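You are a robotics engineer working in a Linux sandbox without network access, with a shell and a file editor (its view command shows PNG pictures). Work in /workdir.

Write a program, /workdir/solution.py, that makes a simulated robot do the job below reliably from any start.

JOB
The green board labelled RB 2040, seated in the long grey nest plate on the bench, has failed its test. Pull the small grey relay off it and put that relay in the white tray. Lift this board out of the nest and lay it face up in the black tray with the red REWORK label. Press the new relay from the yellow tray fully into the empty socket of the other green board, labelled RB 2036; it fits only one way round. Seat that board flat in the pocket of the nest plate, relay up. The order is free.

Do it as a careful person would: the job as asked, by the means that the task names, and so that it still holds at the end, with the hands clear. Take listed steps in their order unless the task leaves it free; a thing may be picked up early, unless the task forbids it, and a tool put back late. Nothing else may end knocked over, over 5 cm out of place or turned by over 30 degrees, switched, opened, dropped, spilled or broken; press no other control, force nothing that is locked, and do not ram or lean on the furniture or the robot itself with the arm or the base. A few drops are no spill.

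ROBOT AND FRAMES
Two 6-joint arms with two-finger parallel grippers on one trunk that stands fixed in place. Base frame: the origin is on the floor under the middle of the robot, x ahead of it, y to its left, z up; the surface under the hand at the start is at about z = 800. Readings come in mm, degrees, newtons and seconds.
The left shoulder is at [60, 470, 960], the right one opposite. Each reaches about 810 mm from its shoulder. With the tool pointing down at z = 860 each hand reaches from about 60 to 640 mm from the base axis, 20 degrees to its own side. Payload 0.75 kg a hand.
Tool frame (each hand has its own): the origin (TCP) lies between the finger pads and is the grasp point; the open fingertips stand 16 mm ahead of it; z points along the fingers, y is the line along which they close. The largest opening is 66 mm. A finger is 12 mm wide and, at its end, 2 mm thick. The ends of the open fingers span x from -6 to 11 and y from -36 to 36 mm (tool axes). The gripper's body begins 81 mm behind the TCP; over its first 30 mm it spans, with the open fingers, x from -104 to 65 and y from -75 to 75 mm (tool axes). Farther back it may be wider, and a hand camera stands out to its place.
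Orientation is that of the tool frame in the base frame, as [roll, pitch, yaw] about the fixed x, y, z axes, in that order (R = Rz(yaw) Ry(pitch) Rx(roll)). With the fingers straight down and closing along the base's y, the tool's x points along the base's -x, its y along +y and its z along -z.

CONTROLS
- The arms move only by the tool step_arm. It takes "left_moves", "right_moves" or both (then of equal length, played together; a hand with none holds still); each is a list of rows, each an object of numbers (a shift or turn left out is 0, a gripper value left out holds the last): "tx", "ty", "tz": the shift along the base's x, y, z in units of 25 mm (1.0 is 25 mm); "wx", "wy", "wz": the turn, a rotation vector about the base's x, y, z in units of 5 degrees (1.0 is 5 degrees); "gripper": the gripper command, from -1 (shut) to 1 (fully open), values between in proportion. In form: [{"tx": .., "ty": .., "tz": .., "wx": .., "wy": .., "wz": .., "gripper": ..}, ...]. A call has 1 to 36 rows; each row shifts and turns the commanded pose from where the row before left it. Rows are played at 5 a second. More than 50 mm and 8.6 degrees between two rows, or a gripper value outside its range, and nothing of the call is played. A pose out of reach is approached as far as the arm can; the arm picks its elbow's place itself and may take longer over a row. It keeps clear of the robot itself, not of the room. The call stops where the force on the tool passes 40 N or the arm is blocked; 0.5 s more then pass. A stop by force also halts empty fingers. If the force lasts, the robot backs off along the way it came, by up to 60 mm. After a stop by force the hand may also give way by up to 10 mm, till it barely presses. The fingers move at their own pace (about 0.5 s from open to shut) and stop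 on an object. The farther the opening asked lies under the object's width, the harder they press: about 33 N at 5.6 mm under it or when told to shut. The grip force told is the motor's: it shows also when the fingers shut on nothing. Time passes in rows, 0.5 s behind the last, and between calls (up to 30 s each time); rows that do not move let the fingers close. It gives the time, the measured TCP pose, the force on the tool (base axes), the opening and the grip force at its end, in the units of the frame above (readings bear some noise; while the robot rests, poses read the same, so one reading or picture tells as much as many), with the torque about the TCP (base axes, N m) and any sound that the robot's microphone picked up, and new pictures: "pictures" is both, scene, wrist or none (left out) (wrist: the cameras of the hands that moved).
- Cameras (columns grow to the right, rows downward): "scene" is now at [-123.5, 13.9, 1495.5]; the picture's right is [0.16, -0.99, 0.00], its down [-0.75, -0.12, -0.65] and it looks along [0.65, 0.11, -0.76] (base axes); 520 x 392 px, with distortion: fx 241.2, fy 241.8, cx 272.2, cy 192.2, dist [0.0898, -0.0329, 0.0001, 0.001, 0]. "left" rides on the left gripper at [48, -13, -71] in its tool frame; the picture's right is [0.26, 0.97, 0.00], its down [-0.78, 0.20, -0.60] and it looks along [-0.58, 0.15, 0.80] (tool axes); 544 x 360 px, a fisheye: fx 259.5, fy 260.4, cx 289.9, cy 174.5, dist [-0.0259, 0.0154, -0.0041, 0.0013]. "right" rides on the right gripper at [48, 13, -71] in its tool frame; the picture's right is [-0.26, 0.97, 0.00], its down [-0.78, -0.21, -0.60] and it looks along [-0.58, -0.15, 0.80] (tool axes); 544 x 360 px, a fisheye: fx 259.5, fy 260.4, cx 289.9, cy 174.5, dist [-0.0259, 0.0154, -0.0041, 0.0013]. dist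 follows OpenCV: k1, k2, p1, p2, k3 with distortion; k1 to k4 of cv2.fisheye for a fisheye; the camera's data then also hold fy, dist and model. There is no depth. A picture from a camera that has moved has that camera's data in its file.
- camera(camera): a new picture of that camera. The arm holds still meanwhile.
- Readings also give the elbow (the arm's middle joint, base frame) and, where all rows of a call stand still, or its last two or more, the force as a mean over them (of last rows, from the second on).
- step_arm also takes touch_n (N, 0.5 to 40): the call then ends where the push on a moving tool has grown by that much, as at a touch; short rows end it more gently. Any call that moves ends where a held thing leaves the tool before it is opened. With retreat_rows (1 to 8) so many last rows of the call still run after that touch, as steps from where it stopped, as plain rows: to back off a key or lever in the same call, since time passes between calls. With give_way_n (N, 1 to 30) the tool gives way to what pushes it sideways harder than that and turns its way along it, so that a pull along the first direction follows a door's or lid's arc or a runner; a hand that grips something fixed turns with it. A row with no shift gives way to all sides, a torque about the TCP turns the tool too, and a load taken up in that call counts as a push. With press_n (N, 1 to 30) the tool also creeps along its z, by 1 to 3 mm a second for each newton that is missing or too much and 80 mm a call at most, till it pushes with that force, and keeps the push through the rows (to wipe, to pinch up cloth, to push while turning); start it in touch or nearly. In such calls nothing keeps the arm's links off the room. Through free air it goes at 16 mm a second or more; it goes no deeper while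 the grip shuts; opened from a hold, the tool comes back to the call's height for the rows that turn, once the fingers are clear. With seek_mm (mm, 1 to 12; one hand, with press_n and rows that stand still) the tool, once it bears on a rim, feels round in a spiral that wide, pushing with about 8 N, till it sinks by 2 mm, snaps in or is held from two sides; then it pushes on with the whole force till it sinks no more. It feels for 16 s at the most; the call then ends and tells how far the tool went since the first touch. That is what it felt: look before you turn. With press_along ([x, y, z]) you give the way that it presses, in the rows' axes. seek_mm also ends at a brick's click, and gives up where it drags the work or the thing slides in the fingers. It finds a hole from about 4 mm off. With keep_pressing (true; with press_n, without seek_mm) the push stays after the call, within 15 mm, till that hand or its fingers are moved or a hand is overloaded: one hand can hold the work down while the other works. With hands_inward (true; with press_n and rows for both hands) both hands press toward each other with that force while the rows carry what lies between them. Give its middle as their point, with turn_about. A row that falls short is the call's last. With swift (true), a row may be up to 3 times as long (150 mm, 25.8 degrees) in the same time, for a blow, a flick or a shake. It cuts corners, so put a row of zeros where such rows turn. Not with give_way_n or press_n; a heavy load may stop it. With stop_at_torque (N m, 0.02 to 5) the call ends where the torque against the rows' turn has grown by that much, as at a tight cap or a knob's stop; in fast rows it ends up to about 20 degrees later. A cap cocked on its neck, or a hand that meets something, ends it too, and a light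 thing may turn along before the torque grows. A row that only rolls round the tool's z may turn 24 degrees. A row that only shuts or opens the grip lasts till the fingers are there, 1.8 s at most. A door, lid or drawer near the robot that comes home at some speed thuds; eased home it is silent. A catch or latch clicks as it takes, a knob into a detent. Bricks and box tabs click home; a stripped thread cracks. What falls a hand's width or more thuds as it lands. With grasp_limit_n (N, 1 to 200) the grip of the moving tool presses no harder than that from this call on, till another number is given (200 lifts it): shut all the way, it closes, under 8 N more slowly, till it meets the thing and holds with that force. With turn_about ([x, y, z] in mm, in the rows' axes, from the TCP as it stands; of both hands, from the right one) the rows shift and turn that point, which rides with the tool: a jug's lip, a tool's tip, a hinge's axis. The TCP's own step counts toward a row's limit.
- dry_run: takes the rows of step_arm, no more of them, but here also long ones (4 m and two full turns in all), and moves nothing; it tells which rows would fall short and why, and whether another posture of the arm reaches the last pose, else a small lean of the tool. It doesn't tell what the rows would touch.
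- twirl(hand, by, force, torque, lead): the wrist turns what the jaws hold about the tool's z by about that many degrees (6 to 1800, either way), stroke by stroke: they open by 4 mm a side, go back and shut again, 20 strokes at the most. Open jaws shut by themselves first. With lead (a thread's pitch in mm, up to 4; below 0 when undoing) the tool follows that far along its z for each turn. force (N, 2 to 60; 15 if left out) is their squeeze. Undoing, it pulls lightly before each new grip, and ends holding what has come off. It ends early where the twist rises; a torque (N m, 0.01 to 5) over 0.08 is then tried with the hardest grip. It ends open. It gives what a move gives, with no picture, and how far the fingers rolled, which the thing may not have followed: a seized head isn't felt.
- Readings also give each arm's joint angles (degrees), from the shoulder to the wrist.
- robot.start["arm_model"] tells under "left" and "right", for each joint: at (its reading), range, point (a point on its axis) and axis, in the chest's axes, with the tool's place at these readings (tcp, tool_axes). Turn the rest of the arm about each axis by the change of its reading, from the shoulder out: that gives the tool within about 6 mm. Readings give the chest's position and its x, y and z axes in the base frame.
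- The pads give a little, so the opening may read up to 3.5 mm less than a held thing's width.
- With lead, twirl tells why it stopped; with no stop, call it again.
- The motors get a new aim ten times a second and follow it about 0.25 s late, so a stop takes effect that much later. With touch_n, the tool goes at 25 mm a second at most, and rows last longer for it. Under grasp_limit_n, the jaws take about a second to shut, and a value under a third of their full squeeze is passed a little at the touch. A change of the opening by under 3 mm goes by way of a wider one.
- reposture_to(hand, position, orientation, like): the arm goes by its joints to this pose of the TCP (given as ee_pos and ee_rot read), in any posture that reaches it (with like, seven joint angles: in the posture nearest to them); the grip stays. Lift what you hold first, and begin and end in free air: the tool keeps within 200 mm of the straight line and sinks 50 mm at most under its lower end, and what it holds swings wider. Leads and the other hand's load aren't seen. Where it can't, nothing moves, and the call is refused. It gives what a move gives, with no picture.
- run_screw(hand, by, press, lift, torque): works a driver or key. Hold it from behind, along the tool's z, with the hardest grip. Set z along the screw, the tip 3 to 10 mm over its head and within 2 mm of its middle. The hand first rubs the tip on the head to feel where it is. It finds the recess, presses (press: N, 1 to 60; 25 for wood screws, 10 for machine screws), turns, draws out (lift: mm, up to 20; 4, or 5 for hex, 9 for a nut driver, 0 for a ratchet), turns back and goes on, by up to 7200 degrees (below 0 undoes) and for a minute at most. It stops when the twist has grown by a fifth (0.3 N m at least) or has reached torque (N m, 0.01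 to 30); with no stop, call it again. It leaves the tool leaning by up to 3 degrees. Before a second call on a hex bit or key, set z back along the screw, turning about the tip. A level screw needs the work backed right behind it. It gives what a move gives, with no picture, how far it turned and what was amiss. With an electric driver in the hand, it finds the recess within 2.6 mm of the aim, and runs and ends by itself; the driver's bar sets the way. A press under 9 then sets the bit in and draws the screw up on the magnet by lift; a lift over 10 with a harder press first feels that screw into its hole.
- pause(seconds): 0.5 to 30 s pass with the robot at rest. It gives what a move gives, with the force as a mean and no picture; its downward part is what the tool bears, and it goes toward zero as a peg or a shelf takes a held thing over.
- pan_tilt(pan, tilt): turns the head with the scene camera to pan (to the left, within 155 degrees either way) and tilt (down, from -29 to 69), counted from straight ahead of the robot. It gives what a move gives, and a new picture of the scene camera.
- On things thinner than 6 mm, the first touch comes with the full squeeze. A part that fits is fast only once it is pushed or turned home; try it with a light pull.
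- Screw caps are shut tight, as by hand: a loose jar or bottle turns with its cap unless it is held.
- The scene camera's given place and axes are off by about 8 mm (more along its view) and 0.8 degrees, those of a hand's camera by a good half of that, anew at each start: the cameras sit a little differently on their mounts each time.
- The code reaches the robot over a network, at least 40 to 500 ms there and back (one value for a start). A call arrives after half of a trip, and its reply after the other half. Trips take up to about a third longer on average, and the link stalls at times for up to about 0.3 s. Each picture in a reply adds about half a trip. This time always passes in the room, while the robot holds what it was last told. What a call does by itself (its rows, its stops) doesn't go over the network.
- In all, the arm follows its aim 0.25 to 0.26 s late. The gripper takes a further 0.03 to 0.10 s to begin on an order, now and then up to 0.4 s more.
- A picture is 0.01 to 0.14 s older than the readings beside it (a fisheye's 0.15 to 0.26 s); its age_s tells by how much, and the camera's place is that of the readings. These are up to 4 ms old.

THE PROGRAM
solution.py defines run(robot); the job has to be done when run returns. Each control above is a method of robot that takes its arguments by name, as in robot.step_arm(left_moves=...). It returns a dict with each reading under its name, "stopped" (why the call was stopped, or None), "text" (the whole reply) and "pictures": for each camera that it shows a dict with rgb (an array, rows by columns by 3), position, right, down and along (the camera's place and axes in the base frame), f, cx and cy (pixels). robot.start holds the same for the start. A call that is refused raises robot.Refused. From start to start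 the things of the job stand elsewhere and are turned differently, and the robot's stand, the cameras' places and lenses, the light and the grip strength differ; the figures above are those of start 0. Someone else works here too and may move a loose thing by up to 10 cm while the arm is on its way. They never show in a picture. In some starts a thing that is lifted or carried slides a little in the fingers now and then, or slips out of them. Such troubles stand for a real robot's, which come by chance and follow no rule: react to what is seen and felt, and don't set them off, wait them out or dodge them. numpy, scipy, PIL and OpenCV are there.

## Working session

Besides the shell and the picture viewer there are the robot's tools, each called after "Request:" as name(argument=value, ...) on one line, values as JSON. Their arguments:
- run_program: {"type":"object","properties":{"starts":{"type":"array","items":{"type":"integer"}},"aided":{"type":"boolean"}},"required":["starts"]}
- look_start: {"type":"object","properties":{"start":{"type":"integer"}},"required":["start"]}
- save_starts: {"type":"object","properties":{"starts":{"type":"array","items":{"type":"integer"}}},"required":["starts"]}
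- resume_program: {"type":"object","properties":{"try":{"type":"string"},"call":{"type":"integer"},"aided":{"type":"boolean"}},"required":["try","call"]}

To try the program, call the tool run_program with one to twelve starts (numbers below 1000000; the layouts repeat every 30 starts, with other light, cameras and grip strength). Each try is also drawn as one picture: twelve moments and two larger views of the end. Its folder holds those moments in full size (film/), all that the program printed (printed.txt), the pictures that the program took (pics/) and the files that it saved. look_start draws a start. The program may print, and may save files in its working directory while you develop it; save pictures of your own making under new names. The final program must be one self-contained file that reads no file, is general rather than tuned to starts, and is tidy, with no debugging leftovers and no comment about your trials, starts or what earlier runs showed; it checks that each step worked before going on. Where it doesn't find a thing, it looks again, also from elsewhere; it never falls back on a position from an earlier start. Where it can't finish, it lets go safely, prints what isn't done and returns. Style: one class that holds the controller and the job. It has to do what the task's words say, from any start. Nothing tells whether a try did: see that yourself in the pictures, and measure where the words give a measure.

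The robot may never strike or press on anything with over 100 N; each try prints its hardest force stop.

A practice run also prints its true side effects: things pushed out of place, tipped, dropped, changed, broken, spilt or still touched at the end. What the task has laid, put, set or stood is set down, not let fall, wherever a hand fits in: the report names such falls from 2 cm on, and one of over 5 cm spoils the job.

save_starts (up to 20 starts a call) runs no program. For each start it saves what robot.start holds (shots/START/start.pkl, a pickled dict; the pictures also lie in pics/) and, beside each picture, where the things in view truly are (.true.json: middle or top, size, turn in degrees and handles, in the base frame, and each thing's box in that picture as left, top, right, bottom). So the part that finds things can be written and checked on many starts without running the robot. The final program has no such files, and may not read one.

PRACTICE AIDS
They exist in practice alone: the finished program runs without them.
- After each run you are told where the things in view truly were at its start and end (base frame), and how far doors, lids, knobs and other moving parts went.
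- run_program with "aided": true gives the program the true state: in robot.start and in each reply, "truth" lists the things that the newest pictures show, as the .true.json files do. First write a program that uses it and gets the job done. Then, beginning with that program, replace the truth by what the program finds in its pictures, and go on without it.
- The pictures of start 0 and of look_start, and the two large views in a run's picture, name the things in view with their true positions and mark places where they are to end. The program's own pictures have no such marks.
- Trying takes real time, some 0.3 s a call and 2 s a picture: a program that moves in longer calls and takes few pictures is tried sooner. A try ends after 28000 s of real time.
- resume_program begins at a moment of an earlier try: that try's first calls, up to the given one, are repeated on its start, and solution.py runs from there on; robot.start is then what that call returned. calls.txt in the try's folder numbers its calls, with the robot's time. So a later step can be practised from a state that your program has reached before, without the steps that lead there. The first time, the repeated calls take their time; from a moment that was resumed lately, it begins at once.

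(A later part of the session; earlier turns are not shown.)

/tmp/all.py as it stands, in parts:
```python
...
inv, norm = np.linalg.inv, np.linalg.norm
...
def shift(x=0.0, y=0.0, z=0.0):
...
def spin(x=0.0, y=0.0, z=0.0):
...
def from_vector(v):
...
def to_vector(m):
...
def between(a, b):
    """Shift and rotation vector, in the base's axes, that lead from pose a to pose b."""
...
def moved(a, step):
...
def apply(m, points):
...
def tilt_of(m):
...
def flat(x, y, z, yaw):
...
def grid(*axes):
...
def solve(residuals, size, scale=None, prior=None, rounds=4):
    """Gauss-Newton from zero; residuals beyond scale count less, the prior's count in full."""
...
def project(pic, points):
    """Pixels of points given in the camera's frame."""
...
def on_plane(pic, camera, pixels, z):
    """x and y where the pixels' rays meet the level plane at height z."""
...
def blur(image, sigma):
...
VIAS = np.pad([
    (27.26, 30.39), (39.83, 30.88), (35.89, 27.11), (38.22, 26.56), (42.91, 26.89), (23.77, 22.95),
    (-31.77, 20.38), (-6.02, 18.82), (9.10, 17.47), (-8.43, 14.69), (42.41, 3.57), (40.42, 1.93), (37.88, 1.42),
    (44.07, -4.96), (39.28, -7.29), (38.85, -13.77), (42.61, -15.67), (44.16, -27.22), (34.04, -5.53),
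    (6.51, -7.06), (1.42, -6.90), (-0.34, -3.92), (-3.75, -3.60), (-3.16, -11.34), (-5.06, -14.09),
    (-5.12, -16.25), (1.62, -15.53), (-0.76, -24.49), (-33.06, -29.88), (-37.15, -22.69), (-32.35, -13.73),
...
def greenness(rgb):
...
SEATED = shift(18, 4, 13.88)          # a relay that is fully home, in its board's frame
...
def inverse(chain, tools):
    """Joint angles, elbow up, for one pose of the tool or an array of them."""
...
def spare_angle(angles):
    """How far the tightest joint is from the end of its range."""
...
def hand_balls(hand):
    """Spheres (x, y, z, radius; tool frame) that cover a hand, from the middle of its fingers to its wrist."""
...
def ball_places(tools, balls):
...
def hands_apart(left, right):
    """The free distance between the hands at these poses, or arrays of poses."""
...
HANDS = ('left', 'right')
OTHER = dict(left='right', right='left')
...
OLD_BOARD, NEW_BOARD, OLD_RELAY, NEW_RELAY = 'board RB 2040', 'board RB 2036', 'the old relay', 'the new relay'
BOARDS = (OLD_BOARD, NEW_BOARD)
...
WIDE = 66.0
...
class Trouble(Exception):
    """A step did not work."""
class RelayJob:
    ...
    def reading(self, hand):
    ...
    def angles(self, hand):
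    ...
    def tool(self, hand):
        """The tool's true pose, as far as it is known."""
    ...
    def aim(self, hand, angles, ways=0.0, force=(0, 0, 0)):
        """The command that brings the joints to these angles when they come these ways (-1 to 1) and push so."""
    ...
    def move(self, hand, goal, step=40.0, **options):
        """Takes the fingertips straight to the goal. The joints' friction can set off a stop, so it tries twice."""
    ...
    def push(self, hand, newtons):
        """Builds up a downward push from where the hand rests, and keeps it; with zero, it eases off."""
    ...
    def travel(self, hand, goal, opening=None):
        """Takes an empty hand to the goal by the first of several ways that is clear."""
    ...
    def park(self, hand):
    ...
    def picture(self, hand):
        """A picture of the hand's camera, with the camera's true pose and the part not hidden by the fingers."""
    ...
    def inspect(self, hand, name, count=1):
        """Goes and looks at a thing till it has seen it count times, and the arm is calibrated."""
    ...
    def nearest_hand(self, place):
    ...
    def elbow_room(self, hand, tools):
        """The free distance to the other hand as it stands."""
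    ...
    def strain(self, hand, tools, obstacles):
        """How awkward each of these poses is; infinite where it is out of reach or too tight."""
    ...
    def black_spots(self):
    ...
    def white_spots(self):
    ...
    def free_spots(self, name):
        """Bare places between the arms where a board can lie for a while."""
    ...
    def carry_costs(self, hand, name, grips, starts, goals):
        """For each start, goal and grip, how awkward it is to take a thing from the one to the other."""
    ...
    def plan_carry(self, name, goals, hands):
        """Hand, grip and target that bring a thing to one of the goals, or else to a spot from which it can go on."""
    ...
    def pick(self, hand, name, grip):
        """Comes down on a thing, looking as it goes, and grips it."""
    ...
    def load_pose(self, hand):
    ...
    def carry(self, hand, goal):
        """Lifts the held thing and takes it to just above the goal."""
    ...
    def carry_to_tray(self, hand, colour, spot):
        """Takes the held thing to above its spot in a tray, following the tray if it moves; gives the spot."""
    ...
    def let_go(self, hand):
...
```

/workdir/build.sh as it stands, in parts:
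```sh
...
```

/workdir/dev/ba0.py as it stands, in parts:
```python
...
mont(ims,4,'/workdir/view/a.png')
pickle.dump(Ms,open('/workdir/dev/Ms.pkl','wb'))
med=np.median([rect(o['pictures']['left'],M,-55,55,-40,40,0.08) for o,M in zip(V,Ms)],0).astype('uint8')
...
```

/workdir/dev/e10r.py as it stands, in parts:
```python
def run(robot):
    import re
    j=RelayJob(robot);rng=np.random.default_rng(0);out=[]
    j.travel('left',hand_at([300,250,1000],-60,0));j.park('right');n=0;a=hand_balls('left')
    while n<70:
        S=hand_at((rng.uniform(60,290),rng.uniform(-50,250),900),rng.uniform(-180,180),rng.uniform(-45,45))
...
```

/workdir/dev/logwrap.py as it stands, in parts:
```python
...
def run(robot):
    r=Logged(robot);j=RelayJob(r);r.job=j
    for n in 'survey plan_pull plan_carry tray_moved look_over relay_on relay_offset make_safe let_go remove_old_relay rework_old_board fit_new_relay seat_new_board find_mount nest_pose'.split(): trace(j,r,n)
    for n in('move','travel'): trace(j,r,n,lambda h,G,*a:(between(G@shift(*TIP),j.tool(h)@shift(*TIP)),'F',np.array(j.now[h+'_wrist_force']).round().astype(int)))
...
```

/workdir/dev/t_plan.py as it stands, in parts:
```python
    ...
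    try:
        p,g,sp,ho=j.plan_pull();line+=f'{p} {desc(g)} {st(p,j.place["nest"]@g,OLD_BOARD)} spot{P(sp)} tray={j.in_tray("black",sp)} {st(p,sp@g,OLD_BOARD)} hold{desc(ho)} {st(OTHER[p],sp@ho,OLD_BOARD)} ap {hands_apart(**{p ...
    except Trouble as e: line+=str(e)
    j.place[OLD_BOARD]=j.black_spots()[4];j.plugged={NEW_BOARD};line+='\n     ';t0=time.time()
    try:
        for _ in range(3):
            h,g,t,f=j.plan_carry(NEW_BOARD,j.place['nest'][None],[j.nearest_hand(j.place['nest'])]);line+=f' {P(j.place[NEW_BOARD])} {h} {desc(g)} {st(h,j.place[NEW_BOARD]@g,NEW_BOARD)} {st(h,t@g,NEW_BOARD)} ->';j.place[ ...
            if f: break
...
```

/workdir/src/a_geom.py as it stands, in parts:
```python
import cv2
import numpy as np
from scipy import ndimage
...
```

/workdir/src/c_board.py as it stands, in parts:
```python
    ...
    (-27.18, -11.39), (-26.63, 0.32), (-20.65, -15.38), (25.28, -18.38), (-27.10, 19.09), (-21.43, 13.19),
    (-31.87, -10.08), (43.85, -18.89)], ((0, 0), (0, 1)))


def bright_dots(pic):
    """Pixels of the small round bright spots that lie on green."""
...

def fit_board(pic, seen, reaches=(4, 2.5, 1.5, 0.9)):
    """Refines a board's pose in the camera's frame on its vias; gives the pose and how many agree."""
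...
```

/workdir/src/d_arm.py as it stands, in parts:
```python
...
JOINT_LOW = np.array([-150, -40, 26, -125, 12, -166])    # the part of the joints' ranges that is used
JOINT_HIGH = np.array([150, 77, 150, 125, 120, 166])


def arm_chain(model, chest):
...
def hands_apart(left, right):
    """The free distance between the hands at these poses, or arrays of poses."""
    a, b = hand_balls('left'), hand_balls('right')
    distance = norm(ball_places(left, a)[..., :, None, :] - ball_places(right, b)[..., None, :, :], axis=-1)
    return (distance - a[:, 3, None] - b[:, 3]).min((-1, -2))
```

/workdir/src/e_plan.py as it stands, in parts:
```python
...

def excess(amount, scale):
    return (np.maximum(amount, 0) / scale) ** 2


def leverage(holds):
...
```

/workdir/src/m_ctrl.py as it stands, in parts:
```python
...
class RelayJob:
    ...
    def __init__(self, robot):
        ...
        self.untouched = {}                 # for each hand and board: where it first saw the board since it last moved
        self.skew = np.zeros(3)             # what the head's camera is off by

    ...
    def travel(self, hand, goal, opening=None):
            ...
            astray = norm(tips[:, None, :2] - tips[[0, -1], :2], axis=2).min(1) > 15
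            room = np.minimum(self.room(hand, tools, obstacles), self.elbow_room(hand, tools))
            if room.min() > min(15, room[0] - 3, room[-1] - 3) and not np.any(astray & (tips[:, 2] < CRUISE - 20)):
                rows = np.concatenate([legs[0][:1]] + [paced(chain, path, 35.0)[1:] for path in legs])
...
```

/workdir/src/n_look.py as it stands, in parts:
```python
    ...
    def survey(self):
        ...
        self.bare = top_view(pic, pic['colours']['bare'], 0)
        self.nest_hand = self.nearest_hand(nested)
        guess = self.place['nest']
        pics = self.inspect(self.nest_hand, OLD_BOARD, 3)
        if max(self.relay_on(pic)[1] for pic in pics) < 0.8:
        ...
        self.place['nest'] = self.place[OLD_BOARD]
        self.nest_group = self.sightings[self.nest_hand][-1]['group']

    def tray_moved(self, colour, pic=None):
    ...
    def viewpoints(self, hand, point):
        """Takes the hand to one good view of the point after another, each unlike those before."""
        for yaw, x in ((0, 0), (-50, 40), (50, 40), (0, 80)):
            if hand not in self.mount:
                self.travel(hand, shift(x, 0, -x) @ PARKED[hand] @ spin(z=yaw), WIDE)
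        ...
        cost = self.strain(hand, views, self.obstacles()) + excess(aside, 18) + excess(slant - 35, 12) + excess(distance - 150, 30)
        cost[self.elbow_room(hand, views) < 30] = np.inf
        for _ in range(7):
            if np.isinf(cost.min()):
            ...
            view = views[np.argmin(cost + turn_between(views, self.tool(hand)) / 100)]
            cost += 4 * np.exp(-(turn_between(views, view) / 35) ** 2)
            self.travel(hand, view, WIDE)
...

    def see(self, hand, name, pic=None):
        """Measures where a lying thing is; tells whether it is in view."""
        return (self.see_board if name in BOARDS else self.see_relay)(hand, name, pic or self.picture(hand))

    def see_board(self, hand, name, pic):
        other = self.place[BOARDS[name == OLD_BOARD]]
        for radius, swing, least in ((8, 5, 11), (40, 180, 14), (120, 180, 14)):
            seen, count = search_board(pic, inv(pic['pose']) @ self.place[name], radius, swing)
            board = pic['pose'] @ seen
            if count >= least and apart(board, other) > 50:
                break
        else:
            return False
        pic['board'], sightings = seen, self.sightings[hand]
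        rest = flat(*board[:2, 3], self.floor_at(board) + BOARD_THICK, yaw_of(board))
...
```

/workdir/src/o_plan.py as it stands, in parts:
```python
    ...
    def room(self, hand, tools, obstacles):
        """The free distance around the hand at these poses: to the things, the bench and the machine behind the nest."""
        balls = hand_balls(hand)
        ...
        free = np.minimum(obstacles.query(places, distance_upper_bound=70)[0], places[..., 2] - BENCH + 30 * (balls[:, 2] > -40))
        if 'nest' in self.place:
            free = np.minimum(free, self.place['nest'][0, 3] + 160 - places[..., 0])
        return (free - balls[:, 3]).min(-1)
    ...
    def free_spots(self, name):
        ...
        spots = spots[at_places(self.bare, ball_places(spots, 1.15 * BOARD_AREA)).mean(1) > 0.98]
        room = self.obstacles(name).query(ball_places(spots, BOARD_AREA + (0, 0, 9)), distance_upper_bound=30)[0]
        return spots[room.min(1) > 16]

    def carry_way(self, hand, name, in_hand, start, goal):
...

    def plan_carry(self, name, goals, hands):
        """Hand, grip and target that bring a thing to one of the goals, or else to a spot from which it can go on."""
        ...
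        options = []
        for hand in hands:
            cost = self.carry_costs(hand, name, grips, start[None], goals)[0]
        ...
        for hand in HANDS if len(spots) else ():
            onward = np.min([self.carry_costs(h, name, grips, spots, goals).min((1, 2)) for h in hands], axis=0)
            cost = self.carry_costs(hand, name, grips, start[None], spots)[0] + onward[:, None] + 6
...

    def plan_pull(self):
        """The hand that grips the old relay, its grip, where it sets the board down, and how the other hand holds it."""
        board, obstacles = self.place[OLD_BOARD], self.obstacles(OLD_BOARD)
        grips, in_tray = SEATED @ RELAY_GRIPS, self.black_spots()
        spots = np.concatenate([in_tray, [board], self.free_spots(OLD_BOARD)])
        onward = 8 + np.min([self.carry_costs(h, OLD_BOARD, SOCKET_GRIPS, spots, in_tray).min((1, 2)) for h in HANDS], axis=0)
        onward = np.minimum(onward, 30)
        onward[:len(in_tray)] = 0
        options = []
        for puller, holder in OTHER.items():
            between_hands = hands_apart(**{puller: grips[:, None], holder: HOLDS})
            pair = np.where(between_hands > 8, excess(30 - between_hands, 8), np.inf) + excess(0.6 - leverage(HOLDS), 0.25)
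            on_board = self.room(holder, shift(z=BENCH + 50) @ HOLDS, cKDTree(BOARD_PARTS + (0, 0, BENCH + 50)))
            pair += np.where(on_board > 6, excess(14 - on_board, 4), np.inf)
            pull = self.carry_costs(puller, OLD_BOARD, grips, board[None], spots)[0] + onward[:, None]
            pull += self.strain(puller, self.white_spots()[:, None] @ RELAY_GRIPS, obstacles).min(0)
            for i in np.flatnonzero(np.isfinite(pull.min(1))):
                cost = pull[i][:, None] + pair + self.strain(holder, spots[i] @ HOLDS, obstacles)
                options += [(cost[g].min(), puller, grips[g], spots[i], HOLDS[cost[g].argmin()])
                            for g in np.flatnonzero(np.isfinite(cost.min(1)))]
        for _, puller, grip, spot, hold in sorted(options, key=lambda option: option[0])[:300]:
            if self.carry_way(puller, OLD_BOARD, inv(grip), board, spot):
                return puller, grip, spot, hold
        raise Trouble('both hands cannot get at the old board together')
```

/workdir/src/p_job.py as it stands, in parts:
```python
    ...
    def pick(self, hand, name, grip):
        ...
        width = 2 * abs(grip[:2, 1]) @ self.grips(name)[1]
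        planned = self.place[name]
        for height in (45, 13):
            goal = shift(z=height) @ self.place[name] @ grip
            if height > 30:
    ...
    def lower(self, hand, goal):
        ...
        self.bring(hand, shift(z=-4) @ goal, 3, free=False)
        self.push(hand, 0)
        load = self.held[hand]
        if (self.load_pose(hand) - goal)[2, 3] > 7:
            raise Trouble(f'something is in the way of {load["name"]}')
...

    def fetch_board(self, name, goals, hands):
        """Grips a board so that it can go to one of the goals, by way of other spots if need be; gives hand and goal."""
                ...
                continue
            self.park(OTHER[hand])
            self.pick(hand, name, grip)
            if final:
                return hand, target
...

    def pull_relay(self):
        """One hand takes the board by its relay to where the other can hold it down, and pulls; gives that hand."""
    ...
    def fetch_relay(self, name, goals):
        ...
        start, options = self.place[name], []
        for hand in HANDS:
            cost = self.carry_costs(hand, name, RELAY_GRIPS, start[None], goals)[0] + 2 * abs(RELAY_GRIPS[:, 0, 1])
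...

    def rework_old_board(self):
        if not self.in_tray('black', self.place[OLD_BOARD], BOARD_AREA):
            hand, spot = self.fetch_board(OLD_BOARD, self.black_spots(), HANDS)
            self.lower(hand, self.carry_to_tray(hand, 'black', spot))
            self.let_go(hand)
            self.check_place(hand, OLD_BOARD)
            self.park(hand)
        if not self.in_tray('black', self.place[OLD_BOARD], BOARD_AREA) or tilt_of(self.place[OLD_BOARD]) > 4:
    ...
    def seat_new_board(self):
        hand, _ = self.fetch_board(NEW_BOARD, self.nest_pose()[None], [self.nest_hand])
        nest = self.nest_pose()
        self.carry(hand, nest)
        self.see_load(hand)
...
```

```bash
cd /workdir && cat > dev/ed.py <<'E'
import re
class F:
    def __init__(s,n):
        import glob
        s.p=glob.glob(f'/workdir/src/*_{n}.py')[0];s.s=open(s.p).read()
    def __enter__(s): return s
    def __exit__(s,t,*a):
        if t is None: open(s.p,'w').write(s.s)
    def rep(s,a,b):
        assert s.s.count(a)==1,(s.s.count(a),a)
        s.s=s.s.replace(a,b)
    def fn(s,name,new):
        m=re.search(r'^( *)def %s\('%name,s.s,re.M);assert m,name
        e=re.compile(r'\n\n+(?= {0,%d}\S)|\n*\Z'%len(m[1])).search(s.s,m.end())
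        s.s=s.s[:m.start()]+new.strip('\n')+s.s[e.start():] if new.strip() else s.s[:m.start()]+s.s[e.end():]
E
cd dev && python - <<'E'
from ed import F
with F('board') as f:
    f.rep('''    (-31.87, -10.08), (43.85, -18.89)], ((0, 0), (0, 1)))
''','''    (-31.87, -10.08), (43.85, -18.89)], ((0, 0), (0, 1)))
PROBES = grid(7.62 * np.arange(-4, 5), (-18, -6.5, 11, 18.8), [-6])    # the nest's probes, in a seated board's frame
''')
    f.fn('bright_dots','''
def round_peaks(r, where):
    """Pixels of the round peaks of the image r."""
    j, i = np.nonzero((r == cv2.dilate(r, np.ones((3, 3)))) & where)
    dx, dy = (r[j, i + 1] - r[j, i - 1]) / 2, (r[j + 1, i] - r[j - 1, i]) / 2
    xx, yy = r[j, i + 1] + r[j, i - 1] - 2 * r[j, i], r[j + 1, i] + r[j - 1, i] - 2 * r[j, i]
    xy = (r[j + 1, i + 1] + r[j - 1, i - 1] - r[j + 1, i - 1] - r[j - 1, i + 1]) / 4
    det = np.maximum(xx * yy - xy * xy, 1e-12)
    dots = np.c_[i - (yy * dx - xy * dy) / det, j - (xx * dy - xy * dx) / det]
    return dots[det > 0.15 * (xx + yy) ** 2]


def via_dots(pic):
    """Pixels of the small bright spots that lie on green."""
    rgb = pic['rgb'].astype(np.float32)
    light = np.log(rgb[..., 0] + 0.5 * rgb[..., 1] + 20)
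    r = blur(light, 1.0) - blur(light, 2.0)
    green = (greenness(blur(rgb, 1.5)) > 0.07).astype(np.uint8)
    green = cv2.dilate(cv2.morphologyEx(green, cv2.MORPH_CLOSE, np.ones((31, 31))), np.ones((9, 9)))
    return round_peaks(r, (r > 0.012) & (green > 0) & (pic['open'] > 0))


def probe_dots(pic):
    """Pixels of the small dark spots."""
    light = np.log(pic['rgb'][..., 2].astype(np.float32) + 40)
    r = blur(light, 3.6) - blur(light, 1.8)
    return round_peaks(r, (r > 0.06) & (pic['open'] > 0))
''')
    f.fn('fit_board','''
def fit_marks(pic, marks, dots, seen, tolerance):
    """Refines the pose, in the camera's frame, of a pattern of marks that show as dots; gives it and how many agree."""
    tree, start = cKDTree(dots), seen
    for reach in np.array([2.5, 2.5, 2, 1, 0.4]) + tolerance:
        distance, nearest = tree.query(project(pic, apply(seen, marks)))
        near, spots = marks[distance < reach], dots[nearest[distance < reach]]
        if len(near) < 6:
            return start, 0
        seen = seen @ from_vector(solve(
            lambda v: (project(pic, apply(seen @ from_vector(v), near)) - spots).ravel(), 6, reach / 5,
            lambda v: to_vector(inv(start) @ seen @ from_vector(v)) / [10, 10, 10, 3, 3, 5], 3))
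    distance, nearest = tree.query(project(pic, apply(seen, marks)))
    return seen, len(set(nearest[distance < tolerance]))
''')
    f.fn('search_board','''
def search_marks(pic, marks, dots, guess, radius, swing, tolerance=0.5, enough=22):
    """Looks for a flat pattern of marks within radius and swing of a guessed pose in the camera's frame."""
    spots = on_plane(pic, inv(guess), dots, marks[0, 2])
    spots = spots[norm(spots, axis=1) < radius + 62]
    best = guess, 0
    if len(spots) < 8:
        return best
    cell, guesses = 1.25, [(np.inf, 0, 0, 0, 0)]
    cells = int(2 * radius / cell) + 1
    eye = inv(guess)[:3, 3] - (0, 0, marks[0, 2])
    for yaw, scale in grid(np.arange(-swing, swing + 0.1, 2.5), np.arange(0.88, 1.13, 0.04)):
        votes = (spots[:, None] - scale * apply(spin(z=yaw), marks)[None, :, :2]).reshape(-1, 2)
        votes = ((votes[abs(votes).max(1) < radius] + radius) / cell).astype(int)
        tally = np.bincount(votes[:, 0] * cells + votes[:, 1], minlength=cells * cells).reshape(cells, cells)
        tally = tally[1:, 1:] + tally[:-1, 1:] + tally[1:, :-1] + tally[:-1, :-1]
        place = (np.array(np.unravel_index(tally.argmax(), tally.shape)) + 1) * cell - radius
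        guesses.append((tally.max(), *(eye + (np.r_[place, 0] - eye) / scale), yaw))
    for _, x, y, z, yaw in sorted(guesses, reverse=True)[:25]:
        seen, count = fit_marks(pic, marks, dots, guess @ flat(x, y, z, yaw), tolerance)
        if count > best[1]:
            best = seen, count
        if count >= enough:
            break
    return best


def search_board(pic, guess, radius, swing):
    return search_marks(pic, VIAS, via_dots(pic), guess, radius, swing)
''')
with F('arm') as f:
    f.rep('''    return (distance - a[:, 3, None] - b[:, 3]).min((-1, -2))''','''    radii = a[:, 3] + 8 * (a[:, 2] < -60)
    return (distance - radii[:, None] - radii).min((-1, -2))''')
    f.rep('''"""The free distance between the hands at these poses, or arrays of poses."""''','''"""The free distance between the hands at these poses, or arrays of poses, with a margin around their bodies."""''')
    f.rep('''JOINT_HIGH = np.array([150, 77, 150, 125, 120, 166])
''','''JOINT_HIGH = np.array([150, 77, 150, 125, 120, 166])
DECK_FRONT, DECK_TOP = 184, 834                          # the robot's own deck
''')
with F('ctrl') as f:
    f.fn('send','''
    def send(self, hand, commands, opening=None):
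        """Plays commanded poses as rows; gives the reason if the robot stopped them."""
        rows, poses = [], [self.command[hand]]
        for command in commands:
            step = between(poses[-1], command)
            parts = int(max(norm(step[:3]) / 48, norm(step[3:]) / 8.3)) + 1
            values = np.r_[step[:3] / 25, step[3:] / 5] / parts
            for _ in range(parts):
                rows.append(dict(zip(('tx', 'ty', 'tz', 'wx', 'wy', 'wz'), values.tolist())))
                poses.append(moved(poses[-1], step / parts))
        if opening is not None:
            rows[0]['gripper'] = float(np.clip(2 * opening / WIDE - 1, -1, 1))
        for first in range(0, len(rows), 36):
            self.now = self.robot.step_arm(**{hand + '_moves': rows[first:first + 36]})
            self.read = {h: self.reading(h) for h in HANDS}
            stopped = self.now['stopped']
            row = re.search(r'row (\\d+)', stopped or '')
            self.command[hand] = poses[:first + (int(row[1]) if row else 36) + 1][-1]
            if stopped:
                halted = OTHER[hand] if f'({OTHER[hand]} hand)' in stopped else hand
                self.command[halted] = self.read[halted]
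                return stopped
            if any('out of reach' in key for key in self.now):
                self.command[hand] = self.aim(hand, self.angles(hand))
                return 'out of reach'
        return None
''')
    f.rep("room = np.minimum(self.room(hand, tools, obstacles), self.elbow_room(hand, tools))\n            if room.min() > min(15, room[0] - 3, room[-1] - 3) and","room = np.array([self.room(hand, tools, obstacles), self.elbow_room(hand, tools) - 35])\n            needed = np.minimum(15, room[:, [0, -1]].min(1) - 3)\n            if np.all(room.min(1) > needed) and")
with F('geom') as f:
    f.rep("import cv2\n","import re\n\nimport cv2\n")
with F('look') as f:
    f.rep("cost += 4 * np.exp(-(turn_between(views, view) / 35) ** 2)","cost += 4 * np.exp(-(turn_between(views, view) / 35) ** 2) + 20 * (turn_between(views, view) < 1)")
    f.rep("        self.nest_group = self.sightings[self.nest_hand][-1]['group']\n","")
    f.rep("""        self.nest_hand = self.nearest_hand(nested)
""","")
    f.rep("self.inspect(self.nest_hand, OLD_BOARD, 3)","self.inspect(self.nearest_hand(nested), OLD_BOARD, 3)")
    f.rep("""        for yaw, x in ((0, 0), (-50, 40), (50, 40), (0, 80)):
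""","""        self.park(OTHER[hand])
        for yaw, x in ((0, 0), (-50, 40), (50, 40), (0, 80)):
""")
    f.rep("        cost[self.elbow_room(hand, views) < 30] = np.inf\n","")
    f.fn('see','''
    def see(self, hand, name, pic=None):
        """Measures where a lying thing is; tells whether it is in view."""
        finder = self.see_board if name in BOARDS else self.see_nest if name == 'nest' else self.see_relay
        return finder(hand, name, pic or self.picture(hand))

    def see_nest(self, hand, name, pic):
        for radius, swing in ((12, 5), (120, 40)):
            seen, count = search_marks(pic, PROBES, probe_dots(pic), inv(pic['pose']) @ self.place[name], radius, swing, 1.5, 34)
            if count > 32:
                self.place[name] = levelled(pic['pose'] @ seen)
                return True
        return False
''')
E
python - <<'E'
import sys;sys.path.insert(0,'/workdir/dev')
from ed import F
import os
os.rename('/workdir/src/e_plan.py','/workdir/src/e_grips.py')
with F('grips') as f:
    f.rep("\n\n\ndef excess","\nPLATE_EDGE = frame_points((212, 100), [-9]) - (30, 0, 0)\n\n\ndef excess")
with F('plan') as f:
    f.rep("""        if 'nest' in self.place:
""","""        free = np.minimum(free, norm(np.maximum(places[..., ::2] - (DECK_FRONT, DECK_TOP), 0), axis=-1))
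        if 'nest' in self.place:
""")
    f.rep("to the things, the bench and the machine behind the nest","to things, bench, deck and the machine behind the nest")
    f.rep("""        room = self.obstacles(name).query(ball_places(spots, BOARD_AREA + (0, 0, 9)), distance_upper_bound=30)[0]
        return spots[room.min(1) > 16]
""","""        points = ball_places(spots, BOARD_AREA + (0, 0, 5))
        room = self.obstacles(name).query(points, distance_upper_bound=30)[0].min(1)
        other = apply(self.place[BOARDS[name == OLD_BOARD]], BOARD_AREA)
        edges = cKDTree(np.r_[apply(self.place['nest'], PLATE_EDGE), other]).query(points, distance_upper_bound=30)[0].min(1)
        return spots[(room > 20) & (edges > 14)]
""")
    f.fn('plan_pull','''
    def plan_pull(self):
        """Where the old board is to lie for the pull, the hand that pulls, its grip, and the other hand's hold."""
        board, obstacles = self.place[OLD_BOARD], self.obstacles(OLD_BOARD)
        grips, in_tray = SEATED @ RELAY_GRIPS, self.black_spots()
        spots = np.concatenate([[board], in_tray, self.free_spots(OLD_BOARD)])
        onward = np.min([self.carry_costs(h, OLD_BOARD, SOCKET_GRIPS, spots, in_tray).min((1, 2)) for h in HANDS], axis=0)
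        detour = np.where([self.in_tray('black', spot) for spot in spots], 0, np.minimum(6 + onward, 25))
        detour[1:] += 4 + np.minimum(np.min([self.carry_costs(h, OLD_BOARD, grips, board[None], spots[1:])[0].min(1)
                                             for h in HANDS], axis=0), 15) / 2
        best = np.inf, None
        for puller, holder in OTHER.items():
            room = np.min([hands_apart(**{puller: shift(z=z) @ grips[:, None], holder: HOLDS}) for z in (0, 18, 36)], axis=0)
            pair = np.where(room > 10, excess(30 - room, 8), np.inf) + excess(0.6 - leverage(HOLDS), 0.25)
            room = self.room(holder, board @ HOLDS, cKDTree(apply(board, BOARD_PARTS)))
            pair += np.where(room > 6, excess(14 - room, 4), np.inf)
            pull = self.carry_costs(puller, OLD_BOARD, RELAY_GRIPS, spots @ SEATED, self.white_spots()).min(1) + detour[:, None]
            for i in np.argsort(pull.min(1)):
                if pull[i].min() < best[0]:
                    cost = pull[i][:, None] + pair + self.strain(holder, spots[i] @ HOLDS, obstacles)
                    g, h = np.unravel_index(cost.argmin(), cost.shape)
                    if cost[g, h] < best[0]:
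                        best = cost[g, h], (spots[i], puller, grips[g], HOLDS[h])
        if not best[1]:
            raise Trouble('both hands cannot get at the old board together')
        return best[1]
''')
    f.rep("""            room = self.room(holder, board @ HOLDS, cKDTree(apply(board, BOARD_PARTS)))
""","""            balls = hand_balls(holder)
            room = (cKDTree(BOARD_PARTS).query(ball_places(HOLDS, balls))[0] - balls[:, 3]).min(1)
""")
    f.rep("def plan_carry(self, name, goals, hands):","def plan_carry(self, name, goals):")
    f.rep("for hand in hands:","for hand in HANDS:");f.rep("for h in hands]","for h in HANDS]")
with F('job') as f:
    f.fn('fetch_board','''
    def shift_board(self, hand, name, grip, spot):
        """Picks a board up, lays it down at the spot, and looks at it."""
        self.pick(hand, name, grip)
        if self.in_tray('black', spot):
            spot = self.carry_to_tray(hand, 'black', spot)
        else:
            self.carry(hand, spot)
        self.lower(hand, spot)
        self.let_go(hand)
        self.check_place(hand, name)

    def stage_board(self, name, goals):
        """Moves a board on till one hand can take it to one of the goals; gives that hand, its grip and the goal."""
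        for _ in range(8):
            hand, grip, target, final = self.plan_carry(name, goals)
            if (hand, name) not in self.untouched:
                self.inspect(hand, name)
            elif final:
                return hand, grip, target
            else:
                self.shift_board(hand, name, grip, target)
        raise Trouble(f'{name} does not get nearer to its place')

    def move_board(self, name, goals):
        hand, grip, goal = self.stage_board(name, goals)
        self.shift_board(hand, name, grip, goal)
''')
    f.rep("""        planned = self.place[name]
""","""        planned = self.place[name]
        self.park(OTHER[hand])
""")
    f.fn('pull_relay','''
    def way_in(self, hand, goal):
        """The offset from which a hand can come straight to the goal and stay farthest from the other hand."""
        offsets = np.array([apply(spin(z=angle), (100, 0, 75)) for angle in range(0, 360, 15)])
        tools = np.array([[shift(*share * offset) @ goal for share in (0.25, 0.5, 0.75, 1)] for offset in offsets])
        possible = (spare_angle(inverse(self.chain[hand], tools)) > 1) & (self.room(hand, tools, self.obstacles(OLD_BOARD)) > 6)
        room = self.elbow_room(hand, tools) * possible
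        best = np.argmax(room.mean(1) + room.min(1))
        if room[best].min() < 10:
            raise Trouble(f'the {hand} hand cannot get past the other')
        return offsets[best]

    def hold_board(self, hand, hold):
        """Presses the old board down with shut fingers."""
        offset = self.way_in(hand, self.place[OLD_BOARD] @ hold)
        self.travel(hand, shift(*offset) @ self.place[OLD_BOARD] @ hold, 30)
        self.way_out[hand] = self.tool(hand)
        self.move(hand, shift(*offset * (0.15, 0.15, 0.35)) @ self.place[OLD_BOARD] @ hold, 12)
        self.see(hand, OLD_BOARD)
        self.move(hand, shift(z=8) @ self.place[OLD_BOARD] @ hold, 5, opening=0)
        self.move(hand, shift(z=-2) @ self.place[OLD_BOARD] @ hold, 2, free=False)
        self.push(hand, 10)

    def release_board(self, hand):
        self.push(hand, 0)
        out = self.way_out.pop(hand)
        self.move(hand, shift(*(out - self.tool(hand))[:3, 3] * (0.1, 0.1, 0.3)) @ self.tool(hand), 5, free=False)
        self.move(hand, out, 15)

    def pull_relay(self):
        """Lays the old board where both hands get at it; one holds it down and the other pulls the relay off."""
        spot, puller, grip, hold = self.plan_pull()
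        if apart(spot, self.place[OLD_BOARD]) > 1:
            self.move_board(OLD_BOARD, spot[None])
        holder = OTHER[puller]
        for hand in (holder, puller):
            if (hand, OLD_BOARD) not in self.untouched:
                self.inspect(hand, OLD_BOARD)
        self.pick(puller, OLD_BOARD, grip)
        self.hold_board(holder, hold)
        start = self.tool(puller)
        for rise in (22, 36):
            self.move(puller, shift(z=rise) @ start, 2.5, free=False)
            if (self.tool(puller) - start)[2, 3] > 14:
                break
        else:
            raise Trouble('the old relay does not come out')
        if self.see(puller, OLD_BOARD) and (self.load_pose(puller) @ SEATED - self.place[OLD_BOARD] @ SEATED)[2, 3] < 8:
            raise Trouble('the old board came up with its relay')
        self.plugged.remove(OLD_BOARD)
        self.held[puller].update(name=OLD_RELAY, pose=self.held[puller]['pose'] @ SEATED, origin=None)
        self.release_board(holder)
        self.park(holder)
        return puller
''')
    f.fn('rework_old_board','''
    def rework_old_board(self):
        if not self.in_tray('black', self.place[OLD_BOARD], BOARD_AREA):
            self.move_board(OLD_BOARD, self.black_spots())
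        if not self.in_tray('black', self.place[OLD_BOARD], BOARD_AREA) or tilt_of(self.place[OLD_BOARD]) > 4:
            raise Trouble('the old board does not lie flat in the black tray')
''')
    f.fn('nest_pose','')
    f.rep("""        hand, _ = self.fetch_board(NEW_BOARD, self.nest_pose()[None], [self.nest_hand])
        nest = self.nest_pose()
""","""        hand, grip, nest = self.stage_board(NEW_BOARD, self.place['nest'][None])
        self.inspect(hand, 'nest')
        for height in (45, 20):
            self.travel(hand, shift(z=height) @ self.place['nest'] @ grip, WIDE)
            self.see(hand, 'nest')
        nest = self.place['nest']
        self.pick(hand, NEW_BOARD, grip)
""")
    f.rep("""            self.push(hand, 0)
            if hand in self.held:
""","""            if hand in self.way_out:
                self.release_board(hand)
            if hand in self.held:
""")
with F('ctrl') as f:
    f.rep("        self.skew = np","        self.way_out = {}                   # for a hand that is close to the other: the pose it came from\n        self.skew = np")
E
cd /workdir && ./build.sh && cd dev && python - <<'E'
s=open('t_plan.py').read()
s=s.replace("p,g,sp,ho=j.plan_pull()","sp,p,g,ho=j.plan_pull()").replace(""" {st(p,j.place["nest"]@g,OLD_BOARD)}""","").replace(",[j.nearest_hand(j.place['nest'])]","").replace("line+='\\n     '","line+=' ||'").replace("{P(j.place[NEW_BOARD])} {h} {desc(g)} {st(h,j.place[NEW_BOARD]@g,NEW_BOARD)} {st(h,t@g,NEW_BOARD)} ->","{h}")
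open('t_plan.py','w').write(s)
E
(python t_plan.py 0 1 2 3 4 5 6 7 8 9 > /tmp/a.txt 2>&1 &  python t_plan.py 10 11 12 13 14 15 16 17 18 19 > /tmp/b.txt 2>&1; wait); cat /tmp/a.txt /tmp/b.txt
```

```text
0 nest(500,112,90) left (18,4|y90 p32) spot(295,-60,92) tray=True 1.2/e58 hold(-12,-16|y-100 p42) 6.8/e50 ap 27 t4 || left t0
1 nest(548,60,90) left (18,4|y180 p-40) spot(357,-142,84) tray=True 4.6/e48 hold(-12,22|y120 p25) 2.2/e112 ap 18 t3 || left t0
2 nest(550,181,90) left (18,4|y0 p40) spot(380,11,90) tray=True 1.8/e88 hold(-12,22|y120 p25) 1.3/e76 ap 24 t3 || left t0
3 nest(500,18,90) right (18,4|y0 p-32) spot(330,-177,90) tray=True 1.5/e113 hold(41,22|y0 p42) 3.6/e61 ap 25 t3 || left t0
4 nest(500,193,90) left (18,4|y0 p-32) spot(330,-2,-90) tray=True 1.5/e79 hold(41,22|y0 p42) 2.2/e96 ap 28 t3 || left t0
5 nest(551,10,90) right (18,4|y0 p-32) spot(381,-185,90) tray=True 1.5/e104 hold(41,22|y0 p42) 5.3/e48 ap 25 t3 || left t0
6 nest(500,177,90) left (18,4|y0 p-32) spot(330,-18,-90) tray=True 1.5/e75 hold(41,22|y0 p42) 2.2/e99 ap 28 t3 || left t0
7 nest(500,184,90) left (18,4|y0 p40) spot(310,-59,88) tray=True 2.0/e85 hold(-12,22|y120 p25) 1.3/e101 ap 24 t3 || left t0
8 nest(500,-108,90) right (18,4|y180 p24) spot(500,-108,90) tray=False 0.6/e59 hold(41,22|y60 p42) 7.5/e51 ap 23 t3 || right t0
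9 nest(455,10,90) right (18,4|y0 p-32) spot(285,-210,90) tray=True 1.6/e125 hold(41,22|y0 p42) 2.6/e57 ap 25 t3 || left t0
10 nest(500,129,90) left (18,4|y0 p40) spot(330,-41,90) tray=True 2.1/e86 hold(-12,22|y120 p25) 1.3/e96 ap 24 t3 || left t0
11 nest(500,-128,90) right (18,4|y180 p32) spot(500,-128,90) tray=False 1.1/e68 hold(41,22|y20 p42) 9.4/e46 ap 27 t3 || right t0
12 nest(500,111,90) right (18,4|y0 p-32) spot(330,-109,90) tray=True 1.6/e102 hold(41,-16|y-20 p42) 3.5/e61 ap 28 t3 || left t0
13 nest(550,135,90) left (18,4|y0 p40) spot(380,-35,90) tray=True 1.8/e79 hold(-12,22|y120 p25) 1.3/e88 ap 24 t3 || left t0
14 nest(500,101,90) right (18,4|y0 p-32) spot(283,-189,88) tray=True 1.9/e123 hold(41,22|y-20 p42) 3.1/e52 ap 22 t3 || left t0
15 nest(500,-161,90) right (18,4|y180 p32) spot(500,-161,90) tray=False 1.1/e73 hold(41,22|y-140 p-46) 13.1/e39 ap 29 t3 || right t0
16 nest(500,24,90) left (18,4|y0 p40) spot(302,-187,87) tray=True 3.8/e47 hold(-12,22|y120 p25) 3.2/e127 ap 24 t3 || left t0
17 nest(500,-114,90) right (18,4|y180 p32) spot(500,-114,90) tray=False 1.1/e66 hold(41,22|y20 p42) 8.2/e51 ap 27 t3 || left right t0
18 nest(500,108,90) left (18,4|y0 p40) spot(330,-62,90) tray=True 2.0/e82 hold(-12,22|y120 p25) 1.5/e100 ap 24 t3 || left t0
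19 nest(500,-180,90) right (18,4|y90 p32) spot(300,160,180) tray=False 2.8/e47 hold(-12,-16|y-100 p42) 2.2/e117 ap 23 t3 || right t0
```

```bash
cd /workdir/dev && python - <<'E'
from ed import F
with F('plan') as f:
    f.rep("        best = np.inf, None\n","        detour[0] += 12 * (apart(board, self.place['nest']) < 50)      # on the sprung probes a board rocks when held\n        best = np.inf, None\n")
E
python t_plan.py 8 11 15 17; cd ..; ./build.sh
```

```text
8 nest(500,-108,90) right (18,4|y180 p24) spot(500,-108,90) tray=False 0.6/e59 hold(41,22|y60 p42) 7.5/e51 ap 23 t3 || right t0
11 nest(500,-128,90) right (18,4|y180 p32) spot(500,-128,90) tray=False 1.1/e68 hold(41,22|y20 p42) 9.4/e46 ap 27 t2 || right t0
15 nest(500,-161,90) right (18,4|y90 p32) spot(520,-40,180) tray=False 1.5/e54 hold(2,-19|y-60 p42) 3.1/e58 ap 21 t2 || right t0
17 nest(500,-114,90) right (18,4|y180 p32) spot(500,-114,90) tray=False 1.1/e66 hold(41,22|y20 p42) 8.2/e51 ap 27 t3 || left right t0
```

Request:
run_program(starts=[0,19,3], aided=true)

```text
start 0: the program ran to its end; ended at 369 s after 142 calls; force stops 0; side effects: none; picture: runs/015_start0/film.png
truly, at the start (base frame, mm): relay board middle [500.0, 112.0, 816.0], turned 90.0 degrees; plug-in relay middle [496.0, 130.0, 820.0], turned 90.0 degrees; weighing tray middle [301.0, 156.0, 817.0], turned -101.0 degrees; rework tray top [297.0, -110.0, 804.0], turned -88.0 degrees; empty-socket board middle [289.0, 305.0, 806.0], turned 90.0 degrees; grey nest pocket top [500.0, 112.0, 809.0], turned 90.0 degrees; lid valve lever middle [552.0, -445.0, 896.0], turned to -25.0 degrees (shut -25.0, open 25.0); plug-in relay middle [445.0, 367.0, 810.0], turned 90.0 degrees; relay tray middle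 [430.0, 392.0, 809.0], turned 90.0 degrees; tool drawer middle [408.0, -410.0, 617.0], slid to 0.0 (shut 0.0, open 380.0); nest plate middle [500.0, 82.0, 812.0], turned 90.0 degrees
truly, at the end (base frame, mm): relay board middle [286.0, -67.0, 810.0], turned 96.0 degrees; plug-in relay middle [299.0, 150.0, 810.0], turned 161.0 degrees; weighing tray middle [301.0, 156.0, 817.0], turned -101.0 degrees; rework tray top [297.0, -110.0, 804.0], turned -88.0 degrees; empty-socket board middle [502.0, 113.0, 817.0], turned 90.0 degrees; grey nest pocket top [500.0, 112.0, 809.0], turned 90.0 degrees; relay tray middle [430.0, 392.0, 809.0], turned 90.0 degrees; lid valve lever middle [552.0, -445.0, 896.0], turned to -25.0 degrees (shut -25.0, open 25.0); start button middle [555.0, 547.0, 860.0], slid to -0.0 (shut 0.0, open 4.0); reset button middle [555.0, 605.0, 860.0], slid to -0.0 (shut 0.0, open 4.0); emergency stop button middle [620.0, 555.0, 878.0], slid to 0.0 (shut 0.0, open 8.0); rework tray middle [297.0, -110.0, 811.0], turned -88.0 degrees; mode dial middle [580.0, 680.0, 864.0], turned to 0.0 degrees (shut 0.0, open 120.0); tool drawer middle [408.0, -410.0, 617.0], slid to 0.0 (shut 0.0, open 380.0); plug-in relay middle [498.0, 131.0, 821.0], turned 90.0 degrees
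truly, parts that move: lid valve lever turns from -25 (shut) to 25 (open) degrees: -25 at the start, -25 to -25 on the way, -25 at the end; tool drawer slides from 0 (shut) to 380 (open) mm: 0 at the start, 0 to 0 on the way, 0 at the end; start button slides from 0 (shut) to 4 (open) mm: -0 at the start, -0 to -0 on the way, -0 at the end; reset button slides from 0 (shut) to 4 (open) mm: -0 at the start, -0 to -0 on the way, -0 at the end; emergency stop button slides from 0 (shut) to 8 (open) mm: 0 at the start, 0 to 0 on the way, 0 at the end; mode dial turns from 0 (shut) to 120 (open) degrees: 0 at the start, 0 to 0 on the way, 0 at the end; acrylic lid turns from 0 (shut) to 80 (open) degrees: -0 at the start, -0 to -0 on the way, -0 at the end; outer clamp bar turns from 0 (shut) to 88 (open) degrees: 0 at the start, 0 to 0 on the way, 0 at the end
Done: finding the things
Done: putting the old relay in the white tray
Done: laying board RB 2040 in the black tray
Done: pressing the new relay into board RB 2036
Done: seating board RB 2036 in the nest

start 19: the program ran to its end; ended at 525 s after 206 calls; force stops 0; side effects: none; picture: runs/015_start19/film.png
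truly, at the start (base frame, mm): relay board middle [500.0, -180.0, 816.0], turned 90.0 degrees; plug-in relay middle [496.0, -162.0, 820.0], turned 90.0 degrees; weighing tray middle [303.0, -167.0, 817.0], turned -6.0 degrees; rework tray top [287.0, -403.0, 804.0], turned -88.0 degrees; empty-socket board middle [295.0, 42.0, 806.0], turned 141.0 degrees; grey nest pocket top [500.0, -180.0, 809.0], turned 90.0 degrees; plug-in relay middle [445.0, 75.0, 810.0], turned 90.0 degrees; relay tray middle [430.0, 100.0, 809.0], turned 90.0 degrees; rework tray middle [287.0, -403.0, 811.0], turned -88.0 degrees; nest plate middle [500.0, -210.0, 812.0], turned 90.0 degrees; lid valve lever middle [552.0, -545.0, 896.0], turned to -25.0 degrees (shut -25.0, open 25.0)
truly, at the end (base frame, mm): relay board middle [287.0, -435.0, 810.0], turned 94.0 degrees; plug-in relay middle [307.0, -173.0, 810.0], turned -175.0 degrees; weighing tray middle [303.0, -167.0, 817.0], turned -6.0 degrees; rework tray top [287.0, -403.0, 804.0], turned -88.0 degrees; empty-socket board middle [498.0, -175.0, 819.0], turned 90.0 degrees; grey nest pocket top [500.0, -178.0, 809.0], turned 90.0 degrees; rework tray middle [287.0, -403.0, 811.0], turned -88.0 degrees; start button middle [555.0, 447.0, 860.0], slid to -0.0 (shut 0.0, open 4.0); reset button middle [555.0, 505.0, 860.0], slid to -0.0 (shut 0.0, open 4.0); lid valve lever middle [552.0, -545.0, 896.0], turned to -25.0 degrees (shut -25.0, open 25.0); mode dial middle [580.0, 580.0, 864.0], turned to 0.0 degrees (shut 0.0, open 120.0); emergency stop button middle [620.0, 455.0, 878.0], slid to 0.0 (shut 0.0, open 8.0); tester power switch middle [580.0, 648.0, 864.0], turned to 60.0 degrees (shut 0.0, open 60.0); nest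 plate middle [500.0, -208.0, 812.0], turned 90.0 degrees; plug-in relay middle [494.0, -157.0, 823.0], turned 90.0 degrees; tool drawer middle [408.0, -510.0, 617.0], slid to 0.0 (shut 0.0, open 380.0)
truly, parts that move: lid valve lever turns from -25 (shut) to 25 (open) degrees: -25 at the start, -25 to -25 on the way, -25 at the end; start button slides from 0 (shut) to 4 (open) mm: -0 at the start, -0 to -0 on the way, -0 at the end; reset button slides from 0 (shut) to 4 (open) mm: -0 at the start, -0 to -0 on the way, -0 at the end; mode dial turns from 0 (shut) to 120 (open) degrees: 0 at the start, 0 to 0 on the way, 0 at the end; emergency stop button slides from 0 (shut) to 8 (open) mm: 0 at the start, 0 to 0 on the way, 0 at the end; tester power switch turns from 0 (shut) to 60 (open) degrees: 60 at the start, 60 to 60 on the way, 60 at the end; tool drawer slides from 0 (shut) to 380 (open) mm: 0 at the start, 0 to 0 on the way, 0 at the end; acrylic lid turns from 0 (shut) to 80 (open) degrees: -0 at the start, -0 to -0 on the way, -0 at the end
Done: finding the things
Trouble with putting the old relay in the white tray: something is in the way of board RB 2040
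Done: putting the old relay in the white tray
Done: laying board RB 2040 in the black tray
Done: pressing the new relay into board RB 2036
Done: seating board RB 2036 in the nest

start 3: the program ran to its end; ended at 335 s after 142 calls; force stops 0; side effects: none; picture: runs/015_start3/film.png
truly, at the start (base frame, mm): relay board middle [500.0, 18.0, 816.0], turned 90.0 degrees; plug-in relay middle [496.0, 36.0, 820.0], turned 90.0 degrees; weighing tray middle [320.0, 18.0, 817.0], turned 90.0 degrees; rework tray top [330.0, -202.0, 804.0], turned 90.0 degrees; empty-socket board middle [305.0, 180.0, 806.0], turned -113.0 degrees; grey nest pocket top [500.0, 18.0, 809.0], turned 90.0 degrees; plug-in relay middle [445.0, 273.0, 810.0], turned 90.0 degrees; relay tray middle [430.0, 298.0, 809.0], turned 90.0 degrees; rework tray middle [330.0, -202.0, 811.0], turned 90.0 degrees; nest plate middle [500.0, -12.0, 812.0], turned 90.0 degrees; start button middle [555.0, 447.0, 860.0], slid to -0.0 (shut 0.0, open 4.0); emergency stop button middle [620.0, 455.0, 878.0], slid to 0.0 (shut 0.0, open 8.0); reset button middle [555.0, 505.0, 860.0], slid to -0.0 (shut 0.0, open 4.0)
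truly, at the end (base frame, mm): relay board middle [323.0, -177.0, 810.0], turned 89.0 degrees; plug-in relay middle [318.0, 32.0, 810.0], turned 92.0 degrees; weighing tray middle [321.0, 19.0, 817.0], turned 90.0 degrees; rework tray top [330.0, -202.0, 804.0], turned 90.0 degrees; empty-socket board middle [495.0, 21.0, 819.0], turned 89.0 degrees; grey nest pocket top [500.0, 18.0, 809.0], turned 90.0 degrees; relay tray middle [430.0, 298.0, 809.0], turned 90.0 degrees; rework tray middle [330.0, -202.0, 811.0], turned 90.0 degrees; lid valve lever middle [552.0, -545.0, 896.0], turned to -25.0 degrees (shut -25.0, open 25.0); start button middle [555.0, 447.0, 860.0], slid to -0.0 (shut 0.0, open 4.0); reset button middle [555.0, 505.0, 860.0], slid to -0.0 (shut 0.0, open 4.0); mode dial middle [580.0, 580.0, 864.0], turned to 0.0 degrees (shut 0.0, open 120.0); emergency stop button middle [620.0, 455.0, 878.0], slid to 0.0 (shut 0.0, open 8.0); tester power switch middle [580.0, 648.0, 864.0], turned to 60.0 degrees (shut 0.0, open 60.0); tool drawer middle [408.0, -510.0, 617.0], slid to 0.0 (shut 0.0, open 380.0)
truly, parts that move: start button slides from 0 (shut) to 4 (open) mm: -0 at the start, -0 to -0 on the way, -0 at the end; emergency stop button slides from 0 (shut) to 8 (open) mm: 0 at the start, 0 to 0 on the way, 0 at the end; reset button slides from 0 (shut) to 4 (open) mm: -0 at the start, -0 to -0 on the way, -0 at the end; mode dial turns from 0 (shut) to 120 (open) degrees: 0 at the start, 0 to 0 on the way, 0 at the end; tester power switch turns from 0 (shut) to 60 (open) degrees: 60 at the start, 60 to 60 on the way, 60 at the end; lid valve lever turns from -25 (shut) to 25 (open) degrees: -25 at the start, -25 to -25 on the way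, -25 at the end; tool drawer slides from 0 (shut) to 380 (open) mm: 0 at the start, 0 to 0 on the way, 0 at the end; acrylic lid turns from 0 (shut) to 80 (open) degrees: -0 at the start, -0 to -0 on the way, -0 at the end
Done: finding the things
Done: putting the old relay in the white tray
Done: laying board RB 2040 in the black tray
Done: pressing the new relay into board RB 2036
Done: seating board RB 2036 in the nest
```

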